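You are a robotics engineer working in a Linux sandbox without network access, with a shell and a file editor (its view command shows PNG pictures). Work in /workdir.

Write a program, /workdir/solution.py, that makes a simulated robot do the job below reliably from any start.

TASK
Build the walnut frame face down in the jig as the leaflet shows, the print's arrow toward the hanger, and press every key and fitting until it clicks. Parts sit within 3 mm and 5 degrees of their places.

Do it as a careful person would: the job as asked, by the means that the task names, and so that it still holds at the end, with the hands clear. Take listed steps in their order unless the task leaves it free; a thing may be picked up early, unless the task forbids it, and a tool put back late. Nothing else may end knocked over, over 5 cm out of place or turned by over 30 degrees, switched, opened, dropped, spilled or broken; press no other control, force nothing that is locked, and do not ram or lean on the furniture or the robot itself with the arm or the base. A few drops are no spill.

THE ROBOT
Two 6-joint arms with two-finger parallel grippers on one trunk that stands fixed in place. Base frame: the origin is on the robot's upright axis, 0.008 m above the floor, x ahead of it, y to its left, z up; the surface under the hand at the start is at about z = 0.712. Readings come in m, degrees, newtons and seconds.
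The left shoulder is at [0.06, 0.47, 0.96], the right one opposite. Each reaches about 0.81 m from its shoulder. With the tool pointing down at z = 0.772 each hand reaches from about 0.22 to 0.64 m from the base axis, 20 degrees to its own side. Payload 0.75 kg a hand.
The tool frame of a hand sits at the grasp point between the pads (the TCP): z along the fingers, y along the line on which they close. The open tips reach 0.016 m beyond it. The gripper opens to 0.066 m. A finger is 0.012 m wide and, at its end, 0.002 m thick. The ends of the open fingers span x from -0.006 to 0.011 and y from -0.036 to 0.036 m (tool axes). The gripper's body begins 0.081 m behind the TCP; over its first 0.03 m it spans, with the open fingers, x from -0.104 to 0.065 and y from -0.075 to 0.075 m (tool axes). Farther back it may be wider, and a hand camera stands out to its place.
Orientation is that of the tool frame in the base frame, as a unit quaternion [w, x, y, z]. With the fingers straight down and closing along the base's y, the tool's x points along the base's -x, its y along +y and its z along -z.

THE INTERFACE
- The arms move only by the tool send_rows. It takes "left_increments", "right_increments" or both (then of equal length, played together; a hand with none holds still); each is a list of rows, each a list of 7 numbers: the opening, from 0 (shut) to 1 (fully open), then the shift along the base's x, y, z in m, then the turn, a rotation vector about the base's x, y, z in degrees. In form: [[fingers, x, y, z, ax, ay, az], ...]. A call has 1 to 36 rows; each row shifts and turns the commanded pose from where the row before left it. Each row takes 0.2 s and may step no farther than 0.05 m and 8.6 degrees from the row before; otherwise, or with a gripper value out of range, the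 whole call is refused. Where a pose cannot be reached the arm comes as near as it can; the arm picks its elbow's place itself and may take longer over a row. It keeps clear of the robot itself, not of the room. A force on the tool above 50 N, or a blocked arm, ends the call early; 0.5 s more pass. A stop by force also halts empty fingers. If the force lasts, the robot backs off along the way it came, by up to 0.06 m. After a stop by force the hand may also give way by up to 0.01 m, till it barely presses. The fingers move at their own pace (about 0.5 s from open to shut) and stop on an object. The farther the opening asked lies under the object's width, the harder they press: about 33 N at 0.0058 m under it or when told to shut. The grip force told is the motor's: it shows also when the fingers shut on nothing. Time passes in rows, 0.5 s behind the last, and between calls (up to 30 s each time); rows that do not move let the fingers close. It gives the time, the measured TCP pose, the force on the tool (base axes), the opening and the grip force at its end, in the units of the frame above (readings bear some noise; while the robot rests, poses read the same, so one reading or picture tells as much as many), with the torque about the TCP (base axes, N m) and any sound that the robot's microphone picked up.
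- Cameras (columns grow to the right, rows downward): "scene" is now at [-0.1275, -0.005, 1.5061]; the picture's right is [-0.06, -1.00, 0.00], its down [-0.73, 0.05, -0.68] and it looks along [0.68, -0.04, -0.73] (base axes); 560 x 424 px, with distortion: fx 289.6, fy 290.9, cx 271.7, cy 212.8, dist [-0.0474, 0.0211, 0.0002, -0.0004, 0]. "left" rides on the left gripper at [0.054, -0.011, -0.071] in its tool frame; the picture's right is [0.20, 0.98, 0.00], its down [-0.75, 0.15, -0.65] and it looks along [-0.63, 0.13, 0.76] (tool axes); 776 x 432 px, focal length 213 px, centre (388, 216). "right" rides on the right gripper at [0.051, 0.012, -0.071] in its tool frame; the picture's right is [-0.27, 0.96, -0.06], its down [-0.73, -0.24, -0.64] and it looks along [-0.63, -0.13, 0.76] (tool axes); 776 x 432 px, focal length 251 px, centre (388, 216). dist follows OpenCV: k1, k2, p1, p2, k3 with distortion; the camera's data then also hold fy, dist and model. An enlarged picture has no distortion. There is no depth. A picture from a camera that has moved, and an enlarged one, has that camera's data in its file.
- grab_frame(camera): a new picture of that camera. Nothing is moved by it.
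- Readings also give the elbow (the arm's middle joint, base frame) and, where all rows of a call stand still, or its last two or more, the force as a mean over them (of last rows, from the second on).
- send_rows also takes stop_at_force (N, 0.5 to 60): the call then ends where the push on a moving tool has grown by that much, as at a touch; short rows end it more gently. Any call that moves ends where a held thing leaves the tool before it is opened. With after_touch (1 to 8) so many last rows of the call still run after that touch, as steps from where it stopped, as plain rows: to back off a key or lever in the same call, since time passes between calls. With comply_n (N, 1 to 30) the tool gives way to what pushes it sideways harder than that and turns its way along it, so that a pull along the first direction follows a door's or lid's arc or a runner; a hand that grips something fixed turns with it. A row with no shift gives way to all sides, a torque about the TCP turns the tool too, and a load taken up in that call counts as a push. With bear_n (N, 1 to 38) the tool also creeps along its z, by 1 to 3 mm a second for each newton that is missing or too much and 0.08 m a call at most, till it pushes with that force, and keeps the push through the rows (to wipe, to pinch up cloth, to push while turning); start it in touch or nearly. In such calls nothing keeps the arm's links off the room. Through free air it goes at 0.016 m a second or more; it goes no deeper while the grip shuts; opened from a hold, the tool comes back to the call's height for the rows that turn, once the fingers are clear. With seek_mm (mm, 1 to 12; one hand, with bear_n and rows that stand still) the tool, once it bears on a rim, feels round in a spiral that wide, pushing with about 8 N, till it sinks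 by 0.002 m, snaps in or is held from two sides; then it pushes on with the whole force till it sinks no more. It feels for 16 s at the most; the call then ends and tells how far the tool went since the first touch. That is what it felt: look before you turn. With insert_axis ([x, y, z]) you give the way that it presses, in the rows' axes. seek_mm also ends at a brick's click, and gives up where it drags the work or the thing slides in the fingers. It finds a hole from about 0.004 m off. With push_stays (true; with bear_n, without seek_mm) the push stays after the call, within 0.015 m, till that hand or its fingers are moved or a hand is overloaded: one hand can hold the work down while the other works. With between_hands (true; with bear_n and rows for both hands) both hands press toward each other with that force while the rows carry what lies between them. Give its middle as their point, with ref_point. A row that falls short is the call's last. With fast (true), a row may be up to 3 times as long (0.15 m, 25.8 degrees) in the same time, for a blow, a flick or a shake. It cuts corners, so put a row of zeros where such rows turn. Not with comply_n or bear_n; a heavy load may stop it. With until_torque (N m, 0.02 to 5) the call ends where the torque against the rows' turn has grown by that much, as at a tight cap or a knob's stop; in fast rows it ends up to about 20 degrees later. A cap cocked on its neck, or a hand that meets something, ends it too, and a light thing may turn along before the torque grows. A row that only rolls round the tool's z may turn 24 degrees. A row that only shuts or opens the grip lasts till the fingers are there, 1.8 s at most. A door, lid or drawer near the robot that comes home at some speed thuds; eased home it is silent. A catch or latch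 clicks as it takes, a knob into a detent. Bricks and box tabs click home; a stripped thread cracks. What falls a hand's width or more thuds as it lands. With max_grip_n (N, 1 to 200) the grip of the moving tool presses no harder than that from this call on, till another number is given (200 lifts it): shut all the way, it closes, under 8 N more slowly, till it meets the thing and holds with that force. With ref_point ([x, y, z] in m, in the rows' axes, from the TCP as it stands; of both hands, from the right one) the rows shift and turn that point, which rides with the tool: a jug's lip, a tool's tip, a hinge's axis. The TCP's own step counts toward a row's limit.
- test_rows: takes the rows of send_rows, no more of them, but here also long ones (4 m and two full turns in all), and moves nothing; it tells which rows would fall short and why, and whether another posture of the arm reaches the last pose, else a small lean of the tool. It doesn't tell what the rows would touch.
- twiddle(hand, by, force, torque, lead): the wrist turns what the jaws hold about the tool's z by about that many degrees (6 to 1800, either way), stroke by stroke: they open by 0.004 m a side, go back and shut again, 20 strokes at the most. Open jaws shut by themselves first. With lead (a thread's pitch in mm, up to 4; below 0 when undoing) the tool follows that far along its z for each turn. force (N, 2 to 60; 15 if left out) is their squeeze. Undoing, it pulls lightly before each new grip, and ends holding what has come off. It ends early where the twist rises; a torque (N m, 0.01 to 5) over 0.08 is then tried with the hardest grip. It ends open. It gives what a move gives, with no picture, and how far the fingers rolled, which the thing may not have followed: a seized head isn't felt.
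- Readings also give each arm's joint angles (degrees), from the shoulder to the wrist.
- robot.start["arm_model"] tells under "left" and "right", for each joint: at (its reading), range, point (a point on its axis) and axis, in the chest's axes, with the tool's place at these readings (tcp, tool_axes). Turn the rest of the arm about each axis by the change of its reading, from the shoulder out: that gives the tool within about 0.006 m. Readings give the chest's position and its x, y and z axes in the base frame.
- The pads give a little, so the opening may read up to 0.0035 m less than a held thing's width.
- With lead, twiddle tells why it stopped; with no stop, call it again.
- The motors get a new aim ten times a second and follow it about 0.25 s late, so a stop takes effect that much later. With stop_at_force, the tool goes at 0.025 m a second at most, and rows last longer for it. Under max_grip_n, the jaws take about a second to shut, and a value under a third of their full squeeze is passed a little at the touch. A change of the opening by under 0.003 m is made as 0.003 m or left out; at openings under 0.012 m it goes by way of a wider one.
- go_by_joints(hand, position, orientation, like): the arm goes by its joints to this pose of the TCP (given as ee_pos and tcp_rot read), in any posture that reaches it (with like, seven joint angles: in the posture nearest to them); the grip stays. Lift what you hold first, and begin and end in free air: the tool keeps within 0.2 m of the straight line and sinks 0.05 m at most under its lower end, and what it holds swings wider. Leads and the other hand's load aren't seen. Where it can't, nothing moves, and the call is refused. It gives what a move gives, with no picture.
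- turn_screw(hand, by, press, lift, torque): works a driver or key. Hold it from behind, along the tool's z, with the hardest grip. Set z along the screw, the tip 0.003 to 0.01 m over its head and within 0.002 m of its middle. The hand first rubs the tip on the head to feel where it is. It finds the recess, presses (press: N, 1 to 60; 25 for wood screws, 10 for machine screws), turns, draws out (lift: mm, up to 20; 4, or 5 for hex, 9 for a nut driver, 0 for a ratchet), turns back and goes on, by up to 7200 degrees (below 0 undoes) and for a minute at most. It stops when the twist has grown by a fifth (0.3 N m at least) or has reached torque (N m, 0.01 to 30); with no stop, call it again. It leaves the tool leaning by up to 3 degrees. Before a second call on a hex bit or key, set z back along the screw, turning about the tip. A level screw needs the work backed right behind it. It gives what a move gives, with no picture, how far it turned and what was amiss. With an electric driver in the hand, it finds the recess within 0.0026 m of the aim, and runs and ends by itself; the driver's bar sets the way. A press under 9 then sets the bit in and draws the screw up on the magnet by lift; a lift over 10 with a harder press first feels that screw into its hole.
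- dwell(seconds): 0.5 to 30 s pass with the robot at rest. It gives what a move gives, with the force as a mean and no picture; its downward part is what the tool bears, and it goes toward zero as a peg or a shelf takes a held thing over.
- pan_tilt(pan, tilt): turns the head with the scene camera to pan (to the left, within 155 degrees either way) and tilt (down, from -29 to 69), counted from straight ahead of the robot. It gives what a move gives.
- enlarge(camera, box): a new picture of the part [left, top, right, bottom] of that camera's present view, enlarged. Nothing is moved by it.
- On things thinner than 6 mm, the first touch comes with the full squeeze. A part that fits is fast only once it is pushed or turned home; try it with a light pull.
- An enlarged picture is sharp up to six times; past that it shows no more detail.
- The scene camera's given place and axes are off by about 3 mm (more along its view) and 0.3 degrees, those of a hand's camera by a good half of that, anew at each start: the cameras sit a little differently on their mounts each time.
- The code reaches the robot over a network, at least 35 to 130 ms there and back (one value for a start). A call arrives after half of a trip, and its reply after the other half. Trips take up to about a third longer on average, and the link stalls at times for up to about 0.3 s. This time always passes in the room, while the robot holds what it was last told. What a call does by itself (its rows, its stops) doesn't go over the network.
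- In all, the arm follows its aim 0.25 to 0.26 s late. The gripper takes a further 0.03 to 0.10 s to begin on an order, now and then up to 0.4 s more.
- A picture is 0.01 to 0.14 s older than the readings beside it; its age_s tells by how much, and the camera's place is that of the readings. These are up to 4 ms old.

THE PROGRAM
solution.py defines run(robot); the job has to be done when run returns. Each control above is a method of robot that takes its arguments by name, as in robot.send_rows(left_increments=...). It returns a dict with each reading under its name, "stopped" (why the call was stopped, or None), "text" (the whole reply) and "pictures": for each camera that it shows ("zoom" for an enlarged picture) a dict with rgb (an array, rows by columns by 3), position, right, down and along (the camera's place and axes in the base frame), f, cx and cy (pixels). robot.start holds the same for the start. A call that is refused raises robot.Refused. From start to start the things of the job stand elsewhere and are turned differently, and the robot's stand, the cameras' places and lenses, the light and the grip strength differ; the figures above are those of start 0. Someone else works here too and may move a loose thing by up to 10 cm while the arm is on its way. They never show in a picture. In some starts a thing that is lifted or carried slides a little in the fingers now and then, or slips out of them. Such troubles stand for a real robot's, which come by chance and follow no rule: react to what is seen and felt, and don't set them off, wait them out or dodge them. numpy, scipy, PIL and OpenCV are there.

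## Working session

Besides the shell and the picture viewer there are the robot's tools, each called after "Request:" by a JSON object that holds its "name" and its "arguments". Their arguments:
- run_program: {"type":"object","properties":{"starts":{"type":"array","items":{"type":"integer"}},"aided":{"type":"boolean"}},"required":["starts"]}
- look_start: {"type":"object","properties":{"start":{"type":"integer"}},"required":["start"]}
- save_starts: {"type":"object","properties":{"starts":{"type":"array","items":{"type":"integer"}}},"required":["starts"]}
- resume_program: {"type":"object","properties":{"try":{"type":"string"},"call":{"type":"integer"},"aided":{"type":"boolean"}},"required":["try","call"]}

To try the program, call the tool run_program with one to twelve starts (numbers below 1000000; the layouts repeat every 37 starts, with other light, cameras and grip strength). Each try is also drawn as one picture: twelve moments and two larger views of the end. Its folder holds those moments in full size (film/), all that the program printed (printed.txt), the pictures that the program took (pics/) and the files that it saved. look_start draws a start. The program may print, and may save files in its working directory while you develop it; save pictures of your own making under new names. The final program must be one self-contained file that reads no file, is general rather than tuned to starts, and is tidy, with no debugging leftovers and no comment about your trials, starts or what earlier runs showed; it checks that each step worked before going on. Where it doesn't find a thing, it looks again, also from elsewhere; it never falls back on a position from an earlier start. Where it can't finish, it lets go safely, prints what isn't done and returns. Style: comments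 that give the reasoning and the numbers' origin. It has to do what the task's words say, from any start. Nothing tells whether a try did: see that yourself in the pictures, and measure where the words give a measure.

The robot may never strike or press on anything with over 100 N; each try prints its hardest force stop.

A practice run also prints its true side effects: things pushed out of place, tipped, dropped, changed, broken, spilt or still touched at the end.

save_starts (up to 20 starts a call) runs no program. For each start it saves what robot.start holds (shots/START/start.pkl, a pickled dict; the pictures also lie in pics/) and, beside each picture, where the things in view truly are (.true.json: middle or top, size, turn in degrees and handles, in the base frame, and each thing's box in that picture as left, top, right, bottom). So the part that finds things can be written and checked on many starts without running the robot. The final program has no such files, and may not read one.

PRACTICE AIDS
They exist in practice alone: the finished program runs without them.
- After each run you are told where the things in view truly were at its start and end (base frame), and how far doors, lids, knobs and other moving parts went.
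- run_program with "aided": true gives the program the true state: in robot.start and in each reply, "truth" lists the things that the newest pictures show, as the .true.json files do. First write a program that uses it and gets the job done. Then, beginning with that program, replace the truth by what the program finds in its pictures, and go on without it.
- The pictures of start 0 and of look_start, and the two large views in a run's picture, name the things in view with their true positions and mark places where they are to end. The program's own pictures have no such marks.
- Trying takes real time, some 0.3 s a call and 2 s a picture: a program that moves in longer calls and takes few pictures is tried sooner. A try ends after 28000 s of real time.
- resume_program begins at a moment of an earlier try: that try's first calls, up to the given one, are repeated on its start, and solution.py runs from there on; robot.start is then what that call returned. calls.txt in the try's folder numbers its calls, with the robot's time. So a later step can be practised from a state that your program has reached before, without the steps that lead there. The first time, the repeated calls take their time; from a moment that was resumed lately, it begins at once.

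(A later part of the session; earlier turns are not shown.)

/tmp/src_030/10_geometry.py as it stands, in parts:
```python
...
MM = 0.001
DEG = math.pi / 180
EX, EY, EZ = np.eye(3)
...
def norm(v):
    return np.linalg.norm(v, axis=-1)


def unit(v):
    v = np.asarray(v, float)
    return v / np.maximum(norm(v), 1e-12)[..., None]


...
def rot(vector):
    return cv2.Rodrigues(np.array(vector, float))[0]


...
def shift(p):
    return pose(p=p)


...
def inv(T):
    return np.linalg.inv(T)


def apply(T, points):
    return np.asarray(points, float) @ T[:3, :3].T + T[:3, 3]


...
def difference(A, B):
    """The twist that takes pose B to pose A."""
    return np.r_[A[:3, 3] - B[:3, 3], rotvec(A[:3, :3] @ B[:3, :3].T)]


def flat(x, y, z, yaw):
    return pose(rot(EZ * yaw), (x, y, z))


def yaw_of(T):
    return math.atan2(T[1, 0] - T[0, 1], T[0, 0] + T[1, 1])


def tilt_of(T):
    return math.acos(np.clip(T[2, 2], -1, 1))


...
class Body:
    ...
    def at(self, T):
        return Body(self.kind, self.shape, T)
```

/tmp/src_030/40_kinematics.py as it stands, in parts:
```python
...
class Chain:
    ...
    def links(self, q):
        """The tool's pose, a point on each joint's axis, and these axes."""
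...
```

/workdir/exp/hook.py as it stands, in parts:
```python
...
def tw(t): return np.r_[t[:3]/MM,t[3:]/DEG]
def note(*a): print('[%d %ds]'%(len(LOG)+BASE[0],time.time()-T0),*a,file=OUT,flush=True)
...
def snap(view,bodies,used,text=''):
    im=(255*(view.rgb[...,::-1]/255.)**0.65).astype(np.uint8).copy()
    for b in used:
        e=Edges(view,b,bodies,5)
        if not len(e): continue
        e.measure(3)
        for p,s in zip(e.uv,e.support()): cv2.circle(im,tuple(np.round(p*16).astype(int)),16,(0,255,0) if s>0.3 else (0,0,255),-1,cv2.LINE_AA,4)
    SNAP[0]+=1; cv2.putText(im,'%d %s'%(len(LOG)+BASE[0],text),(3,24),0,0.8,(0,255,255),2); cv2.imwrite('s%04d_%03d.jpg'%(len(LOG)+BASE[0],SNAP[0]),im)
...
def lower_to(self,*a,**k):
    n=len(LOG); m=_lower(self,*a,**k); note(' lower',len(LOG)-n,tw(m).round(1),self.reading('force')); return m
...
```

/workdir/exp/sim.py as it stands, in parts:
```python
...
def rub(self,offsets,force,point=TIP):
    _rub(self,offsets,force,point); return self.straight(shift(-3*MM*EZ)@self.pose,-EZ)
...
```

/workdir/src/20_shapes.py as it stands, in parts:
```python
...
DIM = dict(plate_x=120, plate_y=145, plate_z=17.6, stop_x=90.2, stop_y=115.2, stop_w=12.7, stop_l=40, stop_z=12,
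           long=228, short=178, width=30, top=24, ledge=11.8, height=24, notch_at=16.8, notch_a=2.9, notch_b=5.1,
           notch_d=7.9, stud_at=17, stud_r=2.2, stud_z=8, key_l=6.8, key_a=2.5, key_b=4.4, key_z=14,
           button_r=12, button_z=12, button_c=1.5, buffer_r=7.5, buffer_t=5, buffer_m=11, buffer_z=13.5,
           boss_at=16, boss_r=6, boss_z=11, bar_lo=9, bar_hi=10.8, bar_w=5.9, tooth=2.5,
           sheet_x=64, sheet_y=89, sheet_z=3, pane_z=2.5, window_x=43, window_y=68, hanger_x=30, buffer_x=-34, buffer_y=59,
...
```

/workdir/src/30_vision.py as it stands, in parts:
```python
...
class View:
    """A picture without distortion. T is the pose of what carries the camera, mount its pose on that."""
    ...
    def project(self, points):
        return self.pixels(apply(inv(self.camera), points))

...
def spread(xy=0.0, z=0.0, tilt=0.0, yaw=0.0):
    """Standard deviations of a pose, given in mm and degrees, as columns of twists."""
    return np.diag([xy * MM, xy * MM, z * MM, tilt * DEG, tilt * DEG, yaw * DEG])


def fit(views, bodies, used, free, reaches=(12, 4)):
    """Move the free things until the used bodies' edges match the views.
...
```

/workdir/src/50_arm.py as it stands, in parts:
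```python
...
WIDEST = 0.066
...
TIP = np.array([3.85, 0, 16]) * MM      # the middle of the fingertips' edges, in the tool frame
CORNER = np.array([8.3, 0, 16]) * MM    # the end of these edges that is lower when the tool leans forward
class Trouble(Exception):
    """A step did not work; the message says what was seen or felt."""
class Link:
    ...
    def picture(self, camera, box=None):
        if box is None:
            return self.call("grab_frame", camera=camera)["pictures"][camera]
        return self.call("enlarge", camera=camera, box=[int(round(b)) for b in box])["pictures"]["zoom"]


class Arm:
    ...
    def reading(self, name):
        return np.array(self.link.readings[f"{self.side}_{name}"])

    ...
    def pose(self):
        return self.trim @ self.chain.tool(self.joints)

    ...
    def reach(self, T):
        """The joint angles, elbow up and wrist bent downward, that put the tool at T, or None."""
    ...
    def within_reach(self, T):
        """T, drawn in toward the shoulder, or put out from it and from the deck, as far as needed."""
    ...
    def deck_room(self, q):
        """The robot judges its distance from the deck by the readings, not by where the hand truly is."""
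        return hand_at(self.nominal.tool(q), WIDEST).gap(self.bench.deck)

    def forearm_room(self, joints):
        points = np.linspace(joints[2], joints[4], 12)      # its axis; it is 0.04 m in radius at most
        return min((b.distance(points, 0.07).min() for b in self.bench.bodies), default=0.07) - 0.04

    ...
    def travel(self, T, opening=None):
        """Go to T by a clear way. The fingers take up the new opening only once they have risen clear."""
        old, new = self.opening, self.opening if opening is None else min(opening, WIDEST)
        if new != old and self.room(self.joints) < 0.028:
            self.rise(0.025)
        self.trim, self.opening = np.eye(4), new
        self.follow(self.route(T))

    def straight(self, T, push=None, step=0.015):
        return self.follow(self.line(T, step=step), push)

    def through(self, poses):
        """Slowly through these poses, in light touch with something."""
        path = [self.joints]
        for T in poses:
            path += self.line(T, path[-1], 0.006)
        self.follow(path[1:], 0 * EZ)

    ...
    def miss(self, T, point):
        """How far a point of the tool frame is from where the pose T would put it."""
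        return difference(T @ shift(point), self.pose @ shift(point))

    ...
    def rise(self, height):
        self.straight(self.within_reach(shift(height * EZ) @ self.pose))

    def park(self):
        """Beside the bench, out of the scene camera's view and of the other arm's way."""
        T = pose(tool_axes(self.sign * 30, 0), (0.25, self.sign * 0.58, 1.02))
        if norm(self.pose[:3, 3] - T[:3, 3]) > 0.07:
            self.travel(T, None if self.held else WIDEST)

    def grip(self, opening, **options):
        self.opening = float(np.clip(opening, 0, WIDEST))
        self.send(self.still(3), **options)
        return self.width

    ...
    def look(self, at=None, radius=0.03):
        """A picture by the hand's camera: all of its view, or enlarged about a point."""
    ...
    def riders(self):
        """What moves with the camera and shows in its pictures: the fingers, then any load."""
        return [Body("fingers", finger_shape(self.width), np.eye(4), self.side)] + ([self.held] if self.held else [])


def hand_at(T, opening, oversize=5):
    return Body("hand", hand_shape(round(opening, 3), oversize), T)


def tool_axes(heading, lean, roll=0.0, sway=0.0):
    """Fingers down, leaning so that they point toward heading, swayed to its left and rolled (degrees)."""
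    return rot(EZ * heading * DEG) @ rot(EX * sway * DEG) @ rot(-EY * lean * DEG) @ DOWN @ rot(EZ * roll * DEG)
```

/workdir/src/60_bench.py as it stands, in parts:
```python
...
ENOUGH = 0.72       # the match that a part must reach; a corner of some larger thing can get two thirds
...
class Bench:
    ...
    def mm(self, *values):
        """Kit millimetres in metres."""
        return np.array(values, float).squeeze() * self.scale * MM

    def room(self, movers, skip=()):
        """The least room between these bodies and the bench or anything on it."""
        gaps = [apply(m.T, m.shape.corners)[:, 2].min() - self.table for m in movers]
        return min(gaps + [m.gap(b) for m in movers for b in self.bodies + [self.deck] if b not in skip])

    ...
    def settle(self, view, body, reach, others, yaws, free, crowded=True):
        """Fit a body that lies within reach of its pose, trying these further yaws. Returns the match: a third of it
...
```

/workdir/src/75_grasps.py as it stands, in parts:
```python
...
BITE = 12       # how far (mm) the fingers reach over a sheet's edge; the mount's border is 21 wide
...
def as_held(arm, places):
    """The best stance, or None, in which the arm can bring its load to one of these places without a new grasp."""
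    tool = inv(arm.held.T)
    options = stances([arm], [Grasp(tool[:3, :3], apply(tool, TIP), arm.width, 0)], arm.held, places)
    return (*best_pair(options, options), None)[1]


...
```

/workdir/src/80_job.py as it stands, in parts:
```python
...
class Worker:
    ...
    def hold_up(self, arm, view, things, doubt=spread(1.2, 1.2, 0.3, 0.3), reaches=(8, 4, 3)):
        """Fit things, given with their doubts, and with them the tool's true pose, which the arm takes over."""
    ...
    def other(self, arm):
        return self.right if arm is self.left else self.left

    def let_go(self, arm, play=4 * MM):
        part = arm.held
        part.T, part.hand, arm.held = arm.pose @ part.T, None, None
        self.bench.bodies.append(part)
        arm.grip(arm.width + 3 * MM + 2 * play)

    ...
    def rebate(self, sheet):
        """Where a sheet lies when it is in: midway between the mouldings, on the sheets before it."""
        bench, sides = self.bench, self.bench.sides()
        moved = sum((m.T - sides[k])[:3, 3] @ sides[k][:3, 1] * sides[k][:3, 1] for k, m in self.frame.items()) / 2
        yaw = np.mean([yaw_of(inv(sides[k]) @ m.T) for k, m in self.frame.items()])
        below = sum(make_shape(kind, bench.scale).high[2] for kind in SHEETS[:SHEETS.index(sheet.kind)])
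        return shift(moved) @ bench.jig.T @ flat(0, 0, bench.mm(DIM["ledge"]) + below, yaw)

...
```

```bash
cd /workdir && ./rep <<'EOF'
@@@ 80
        if match > 0.3:
...
            return False
        if part.kind == "hanger"
===
        if match < ENOUGH - 0.04:
            part.T = before
            return False
        self.hold_up(arm, view, {part: spread(3, 0, 0, 3)})
        if part.kind == "hanger"
@@@ 80
        return match > 0.4 and bool((norm(off[:3]) < 2.5 * MM and norm(off[3:]) < 5 * DEG) or as_held(arm, [(0, place)]))
===
        if match < 0.4 or norm(off[3:]) > 12 * DEG:
            return False
        return bool((norm(off[:3]) < 2.5 * MM and norm(off[3:]) < 5 * DEG) or as_held(arm, [(0, place)]))
@@@ 80
        for pushes_left in (2, 1, 0):
...
        off = difference(part.T, seat)
===
        for pushes_left in (3, 2, 1, 0):
            arm.rise(0.05)
            view = arm.look()
            bench.settle(view, part, 0.02, arm.riders(), (0, 3, -3, 6, -6), spread(4, 0, 0, 2))
            self.hold_up(arm, view, {part: spread(2.5, 0, 0, 1.2), **{m: spread(0.7, 0, 0, 0.3) for m in self.frame.values()}})
            inward = apply(inv(seat) @ part.T, [part.shape.high * (k, 0, 0) for k in (1, -1)])[:, 1]
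            note("inward", inward / MM)
            if part.kind == "short" or inward.max() < 1.5 * MM or not pushes_left:
                break
            # Pushed at its middle, it goes out until both its ends are at the stops.
            arm = self.shove(part, *(apply(seat @ edge, (0, y, 2 * MM)) for y in (inward.mean(), -3 * MM)))
            part.T = seat
        off = difference(part.T, seat)
@@@ 80
        for swing in (0, 1.5, 2.5, 3.5, 2, 3, 4.5):
===
        # The height is measured to about 2 mm, so a part that seems barely in is rubbed round once more.
        for swing, deep in zip((0, 1.5, 2.5, 3.5, 2, 3, 4.5), (4.5, 3, 2.5, 2, 2, 2, 2)):
@@@ 80
            if there[2, 3] < seat.depth - 2 * MM:
===
            if there[2, 3] < seat.depth - deep * MM:
@@@ 80
    def press_stance(self, spot, part):
...
    def press(self, seat):
===
    def press_stance(self, spot, part, stroke=0 * EX):
        """The arm and the tool's pose that put a corner of the shut fingertips on a spot, leaning no more than needed,
        and from which the arm can go on by the stroke."""
        options = []
        for arm, lean, aside, roll in itertools.product(self.arms, (12, 22, 30, 37, 43, 48, 52), (0, 15, -15, 30, -30), (0, 20, -20)):
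            out = spot - arm.shoulder
            R = tool_axes(math.atan2(out[1], out[0]) / DEG + aside, lean, roll)
            T = pose(R, spot - R @ CORNER)
            q = arm.reach(T)
            if q is not None and arm.reach(shift(stroke) @ T) is not None:
                # A hard push puts the shoulder's command 6 degrees beyond where it stands.
                options.append(((lean + abs(aside) + abs(roll)) / 20 + max(0, (q[1] - arm.chain.high[1]) / DEG + 9), arm, T, q))
        for _, arm, T, q in sorted(options, key=lambda option: option[0]):
            if self.bench.room([hand_at(shift(3 * MM * EZ) @ T, 0)], [part]) > MM and arm.forearm_room(arm.chain.links(q)[1]) > 5 * MM:
                return arm, T
        raise Trouble(f"no fingertip can get at the {part.kind}")

    def shove(self, part, start, end):
        """Push a part with the shut fingertips, so that the point of its side at start comes to end; returns the arm."""
        way = unit(end - start)
        arm, T = self.press_stance(start - 0.016 * way, part, end - start + 0.016 * way)
        # The tips are 10 mm wide, and it is their foremost end that touches.
        lead = max(0, T[:3, 0] @ way * -0.01) + 1.5 * MM
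        self.other(arm).park()
        arm.travel(arm.within_reach(shift(0.03 * EZ) @ T), 0)
        self.hold_up(arm, arm.look(), {})
        arm.lower_to(T, CORNER, 3 * MM)
        arm.through([shift(end - start + (0.016 - lead - back) * way) @ T for back in (0, 8 * MM)])
        return arm

    def press(self, seat):
@@@ 80
    def watch(self, arm):
...
        # It can slide along
===
    def head_view(self, things):
        """The jig and these things from the head, enlarged, with the camera's pose set right by the jig and the frame."""
        bench = self.bench
        outline = View(self.lens).project(np.concatenate([apply(b.T, b.shape.corners) for b in (*things, bench.jig)]))
        view = View(self.link.picture("scene", np.r_[outline.min(0) - 4, outline.max(0) + 4]), self.eye)
        bodies = bench.bodies + things + [hand_at(arm.pose, arm.width) for arm in self.arms]
        fit([view], bodies, [bench.jig, *self.frame.values()], [([view], spread(3, 3, 0.2, 0.2))], (8, 3))
        return view, bodies

    def watch(self, arm):
        """Measure by the head's camera how the sheet sits in the hand, whose own camera sees it only edge on."""
        sheet = arm.held
        there = sheet.at(arm.pose @ sheet.T)
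        view, bodies = self.head_view([there])
        # It can slide along
@@@ 80
        if not 0.4 * MM < width < 6 * MM:
===
        if not 0.4 * MM < width < 6 * MM + BITE * MM * abs(arm.pose[:3, 2] @ place[:3, 2]):       # a leaning pinch stays wider
            arm.grip(0.03)
@@@ 80
        self.let_go(arm, 11 * MM)
...
    def feel(self, sheet, x, y):
===
        self.let_go(arm, WIDEST)
        how.T, sheet.T = arm.pose, self.rebate(sheet) @ flat(0, 0, 0, yaw_of(sloping))
        self.mounted.append(sheet)
        # The lower fingertip comes down on the moulding and turns steep, so that the sheet's edge slides off it.
        # Should the edge still cling, it is left behind where the tip dips down outside the moulding.
        lower, outside = TIP - np.sign(arm.pose[2, 1]) * EY * arm.width / 2, -bench.mm(DIM["top"]) / MM - 3
        arm.through([self.by_the_lip(sheet, -5, 9, lower, 12), self.by_the_lip(sheet, -6, 0, lower)])
        note("  down", tw(arm.miss(self.by_the_lip(sheet, -6, 0, lower), lower)), arm.reading("force"), tilt_of(arm.pose) / DEG); snap(arm.look(), [], [])
        # The upper fingertip has to stay above the sheet, which lies up to 11 mm high.
        dip = np.clip(15 - abs(self.by_the_lip(sheet, outside - 20, -5, lower)[2, 1]) * arm.width / MM, -10, 0)
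        way = (outside, 0), (outside - 2, dip), (outside - 20, dip), (outside - 22, 12)
        arm.through([self.by_the_lip(sheet, x, z, lower) for x, z in way])
        self.push_in(sheet)

    def by_the_lip(self, sheet, x, z, point=TIP, steeper=30):
        """The laying hand's pose with a point of its fingertips so many mm from the near moulding's inner top edge.
        It is steeper than it held the sheet, by as nearly so many degrees as its reach and the deck allow."""
        arm, lip = self.sheet_way[-1].arm, self.rebate(sheet) @ shift((-self.bench.mm(DIM["sheet_x"]) - MM, 0, self.rim(sheet)))
        held = inv(lip) @ self.sheet_way[-1].T @ shift(TIP)
        for angle in sorted(range(0, 61, 3), key=lambda angle: abs(angle - steeper)):
            T = lip @ pose(rot(EY * angle * DEG) @ held[:3, :3], (x * MM, held[1, 3], z * MM)) @ shift(-point)
            q = arm.reach(T)
            if q is not None and arm.deck_room(q) > 3 * MM and arm.reach(shift(0.015 * EX) @ T) is not None:
                return T
        raise Trouble(f"the {arm.side} hand can't get at the {sheet.kind}'s near edge")

    def push_in(self, sheet):
        """Push the sheet off the near moulding with the shut fingers. They begin low and far out, and rise at the
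        moulding: that lifts the mount's border over the stud, if the stud has got into its window."""
        arm, outside = self.sheet_way[-1].arm, -self.bench.mm(DIM["top"]) / MM - 3
        above = self.by_the_lip(sheet, outside - 22, 25)
        if norm(arm.miss(above, TIP)[:3]) > 0.05 or arm.width < 0.03:
            self.other(arm).park()
            arm.travel(above, 0)
        arm.grip(0)
        arm.straight(above)
        way = (outside - 22, -5), (outside, -5), (outside + 1, 7), (-16, 0), (-8, -0.5), (3, -0.5)
        arm.through([self.by_the_lip(sheet, x, z) for x, z in way])
        note("  pushed", tw(arm.miss(self.by_the_lip(sheet, 3, -0.5), TIP)), arm.reading("force")); snap(arm.look(), [], [])
        arm.through([self.by_the_lip(sheet, -4, 3), self.by_the_lip(sheet, -12, 20)])

    def feel(self, sheet, x, y):
@@@ 80
    def bed_sheet(self, sheet):
...
    # ----- the whole job
===
    def seen_in_place(self, sheet):
        """Whether the head's camera sees the sheet's edges where they belong."""
        for arm in self.arms:
            arm.park()
        (view, bodies), seat = self.head_view([]), sheet.T
        share = fit([view], bodies, [sheet], [([sheet], spread(2, 0, 0, 1))], (8, 4, 3))[sheet][0]
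        off, sheet.T = difference(sheet.T, seat), seat
        note("  seen", share, tw(off)); snap(view, bodies, [sheet])
        return share > 0.6 and norm(off[:2]) < 3 * MM

    def bed_sheet(self, sheet):
        """A sheet that has caught on the rim stands nearly as high as that at one of two opposite corners. It is then
        pushed once more, or rubbed round with a fingertip, until it drops in. A touch is good to about 1 mm, but
        may go through the window of a mount that lies askew, so the mount is looked at first."""
        rim = self.rim(sheet)
        for swing in (3, 5, 8, 0):
            proud = math.inf
            if sheet.kind != "mount" or self.seen_in_place(sheet):
                proud = max(self.feel(sheet, x, y)[1] for x, y in ((-48, -40), (46, 62)))
            if proud < MM + 0.35 * rim:
                return
            if swing and proud > rim + 2 * MM:
                self.push_in(sheet)
            if swing:
                arm, _ = self.feel(sheet, -50 if sheet.kind == "mount" else -10, 20 * (sheet.kind == "mount"))
                arm.rub([rot(EZ * k * 45 * DEG) @ EX * swing * MM for k in range(9)] + [0 * EX], 3, CORNER)
        raise Trouble(f"the {sheet.kind} does not lie flat in the frame")

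    # ----- the whole job
@@@ 60
        return [(lean / 4, upright
===
        return [(lean / 2.5, upright
@@@ 75
abs(q[5]) > 152 * DEG or arm.reach
===
abs(q[5]) > 170 * DEG or arm.reach
@@@ 75
        for play, oversize, self.cramp in ((7 * MM, 5, 0), (3 * MM, 5, 1), (3 * MM, 0.5, 6)):
            hands
===
        for play, oversize, cramp in ((7 * MM, 5, 0), (3 * MM, 5, 1), (3 * MM, 0.5, 6)):
            self.cramp = cramp + 30 * (abs(q[5]) > 152 * DEG)       # the wrist should have some roll left for corrections
            hands
EOF
cat dry.sh; cat exp/f33.py 2>/dev/null | head -40; cat exp/f32.py; cat exp/sim.py
```

```text
#!/bin/bash
cd /workdir; L=${@:-$(seq 0 21) 23 24 25 26}; for k in $L; do echo $k; done | OMP_NUM_THREADS=1 xargs -P 2 -I{} sh -c 'python3 exp/f32.py {} > /tmp/dry{}.txt 2>&1'; for k in $L; do cat /tmp/dry$k.txt; done | cut -c1-260
from f30 import *
from f32 import load
ims=[]
for k in map(int,sys.argv[1:]):
    w=load(k); v=ov(('028' if os.path.exists('runs/028_start%d'%k) else '027')+'_start%d'%k); v.T=w.eye
    im=draw(v,w.bench.bodies)
    for b in w.bench.of('dispenser'):
        for p in v.project(apply(b.T,b.shape.points)): cv2.circle(im,tuple(p.astype(int)),2,(255,0,255),-1)
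    ims.append(cv2.resize(im,(1300,520),interpolation=cv2.INTER_AREA))
cv2.imwrite('v/a.png',np.vstack(ims))
"""dry run of the whole job from real surveyed states"""
from sim import *
def state_of(k):
    for run in ('028','027','026'):
        d='%s_start%d'%(run,k); F=glob.glob('/workdir/runs/%s/state*.pkl'%d)
        if F: return d,min(int(os.path.basename(f)[5:-4]) for f in F)
def load(k):
    st=state_of(k)
    if st: w=offline(*st); w.chosen=None
    else:
        v,B=pickle.load(open('/tmp/f14.pkl','rb'))[k]; w=fake_worker(k,B); ref=offline('020_start3',281); w.lens,w.eye=ref.lens,ref.eye
    for b in w.bench.of('jig','rack',*LOOSE,*SHEETS): b.shape=make_shape(b.kind,w.bench.scale)
    w.bench.deck=Bench().deck
    for b in w.bench.bodies: b.T=shift(EX*float(os.environ.get('DX',0))*MM)@b.T
    for a,b in vars(Worker(Fake(0))).items():
        if not hasattr(w,a): setattr(w,a,b)
    return w
if __name__=='__main__':
  for k in [int(a) for a in sys.argv[1:]]:
    w=load(k); S=Sim(w); t=time.time(); takes=[0]
    _t=Worker.take
    def take(self,p,h):
        takes[0]+=1; S.next_width=h.grasp.width-MM
        if h.cost+h.cramp>9: print(k,' hard',p.kind,(p.middle[:2]*1e3).round(),h.grasp.label,'span+%.0f'%((h.span-h.grasp.width)/MM),'cost %.0f cramp %d'%(h.cost,h.cramp))
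        try: return _t(self,p,h)
        finally: S.next_width=None
    w.take=take.__get__(w)
    def search(kind,fallen=0): raise KeyError('hidden '+kind)
    w.search=search; w.link.seat,w.link.clicked=None,[]; _s=w.slide_sheet; w.slide_sheet=lambda s,a:(s.kind=='pane' and print(k,' slide',round(a/MM)),_s(s,a))
    for name,m,thing in w.steps():
        try: m(thing)
        except Exception as e:
            if isinstance(e,KeyError) or (isinstance(e,AttributeError) and 'part' in str(e)): continue
            print(k,name,getattr(thing,'T',np.eye(4))[:2,3],w.chosen and (w.chosen.middle[:2]*1e3).round(),end=' '); tb()
            for a in w.arms:
                if a.held: a.held=None
            if w.chosen in w.bench.bodies and w.chosen not in w.mounted: w.bench.bodies.remove(w.chosen)
            if 'moulding' in name: break
    print(k,'calls',S.n,'rows',S.rows,'takes',takes[0],'%.0fs'%(time.time()-t),flush=True)
"""Kinematic stand-in for the robot: catches Python errors and planning failures."""
from fake import *
import dev,traceback
VERBOSE=[0]
dev.note=lambda *a:VERBOSE[0] and print(*a)
dev.snap=lambda *a,**k:None
class Sim:
    Refused=KeyError
    def __init__(s,w):
        s.w=w; s.start=w.link.robot.start; s.r=dict(w.link.readings); s.n=0; s.rows=0; w.link.robot=s
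        s.q={a:a.joints for a in w.arms}; s.c={a:a.command.copy() for a in w.arms}
    def send_rows(s,**kw):
        s.n+=1; s.r=dict(s.r,stopped=None,text='',heard=None)
        for a in s.w.arms:
            rows=kw.get(a.side+'_increments')
            if not rows: continue
            T=a.nominal.tool(s.c[a])
            for r in rows:
                assert norm(r[1:4])<=0.05 and norm(r[4:])<=8.6,r
                s.rows+=1; T=nudged(T,np.r_[r[1:4],np.radians(r[4:])]); c=a.nominal.solve(T,s.c[a])
                if c is None or (c<a.nominal.low).any() or (c>a.nominal.high).any(): s.r['text']='out of reach'; print('CMD LIMIT',None if c is None else (c/DEG).round()); continue
                if hand_at(T,WIDEST,0.5).gap(s.w.bench.deck)<0: s.r['text']='out of reach'; print('DECK',(T[:3,3]*1e3).round()); continue
                s.c[a]=c; s.q[a]=np.clip(s.q[a],c+a.SAG-a.PLAY,c+a.SAG+a.PLAY)
            if getattr(s,'stop',None) is not None: s.q[a]=s.stop; s.r['heard']=s.heard
            T=a.nominal.tool(s.q[a]); v=rotvec(T); an=norm(v); s.r[a.side+'_ee_pos']=T[:3,3]; s.r[a.side+'_tcp_rot']=np.r_[np.cos(an/2),np.sin(an/2)*unit(v)]
            s.r[a.side+'_joint angles']=np.insert(s.q[a],2,0)/DEG
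            o=rows[-1][0]*WIDEST
            if o==0 and getattr(s,'next_width',None): o=s.next_width
            elif o==0 and not a.held:
                P=a.trim@a.chain.tool(s.q[a]); y=np.linspace(-.03,.03,241)
                for b in s.w.bench.of(*LOOSE,*SHEETS)+[x.held.at(x.pose@x.held.T) for x in s.w.arms if x.held]:
                    for x,z in itertools.product((-1,4,9),(.0158,.013,.0115,.01)):
                        hit=y[b.distance(apply(P,np.c_[y*0+x*MM,y,y*0+z]))<0]
                        if len(hit): o=max(o,np.ptp(hit)+.00025)
            elif o==0: o=s.r[a.side+'_grip_width']
            s.r[a.side+'_grip_width']=o
        return s.r
    def grab_frame(s,camera): s.n+=1; p=s.w.lens if camera=='scene' else s.start['pictures'][camera]; return dict(pictures={camera:dict(p,rgb=p['rgb']*0)})
    def enlarge(s,camera,box): return dict(pictures=dict(zoom=s.grab_frame(camera)['pictures'][camera]))
_f=Arm.follow
def follow(self,path,push=None,*a,**k):
    S=self.link.robot; S.stop=None if push is None else path[-1]; S.heard=None
    if push is not None and norm(push)>8: S.stop=self.joints
    if push is not None and norm(push)>29: S.heard='snap'
    r=_f(self,path,push,*a,**k); S.stop=None; return r
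Arm.follow=follow
dev.fit=lambda views,bodies,used,*a,**k:{b:(1.0,200) for b in used}
Worker.spot=lambda *a:True
def tb(): print(*[l.strip()[:110].replace('File "/workdir/src/','') for l in traceback.format_exc().splitlines() if l.startswith("  File") or not l.startswith(" ")][-5:])
_rub=Arm.rub
def rub(self,offsets,force,point=TIP):
    _rub(self,offsets,force,point); return self.straight(shift(-3*MM*EZ)@self.pose,-EZ)
Arm.rub=rub
def tb(): print(*[l.strip()[:110].replace('File "/workdir/src/','').replace('.py", line',':') for l in traceback.format_exc().splitlines() if ('/src/' in l and l.startswith("  File")) or not l.startswith((" ","Trace"))][-5:])
```

```bash
cd /workdir && ls && wc -l src/*.py && cat dry.sh && cat b.sh
```

```text
b.sh
dry.sh
exp
mont.py
o.sh
pics
rep
runs
shots
solution.py
src
start0
v
   161 src/10_geometry.py
   159 src/20_shapes.py
   304 src/30_vision.py
    62 src/40_kinematics.py
   323 src/50_arm.py
   273 src/60_bench.py
   106 src/70_calibration.py
   166 src/75_grasps.py
   764 src/80_job.py
  2318 total
#!/bin/bash
cd /workdir; L=${@:-$(seq 0 21) 23 24 25 26}; for k in $L; do echo $k; done | OMP_NUM_THREADS=1 xargs -P 2 -I{} sh -c 'python3 exp/f32.py {} > /tmp/dry{}.txt 2>&1'; for k in $L; do cat /tmp/dry$k.txt; done | cut -c1-260
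#!/bin/bash
cd /workdir; cat src/*.py exp/hook.py exp/$1.py > solution.py; python3 -c "import ast;ast.parse(open('solution.py').read())"; python3 -m pyflakes solution.py 2>/dev/null | grep undefined
```

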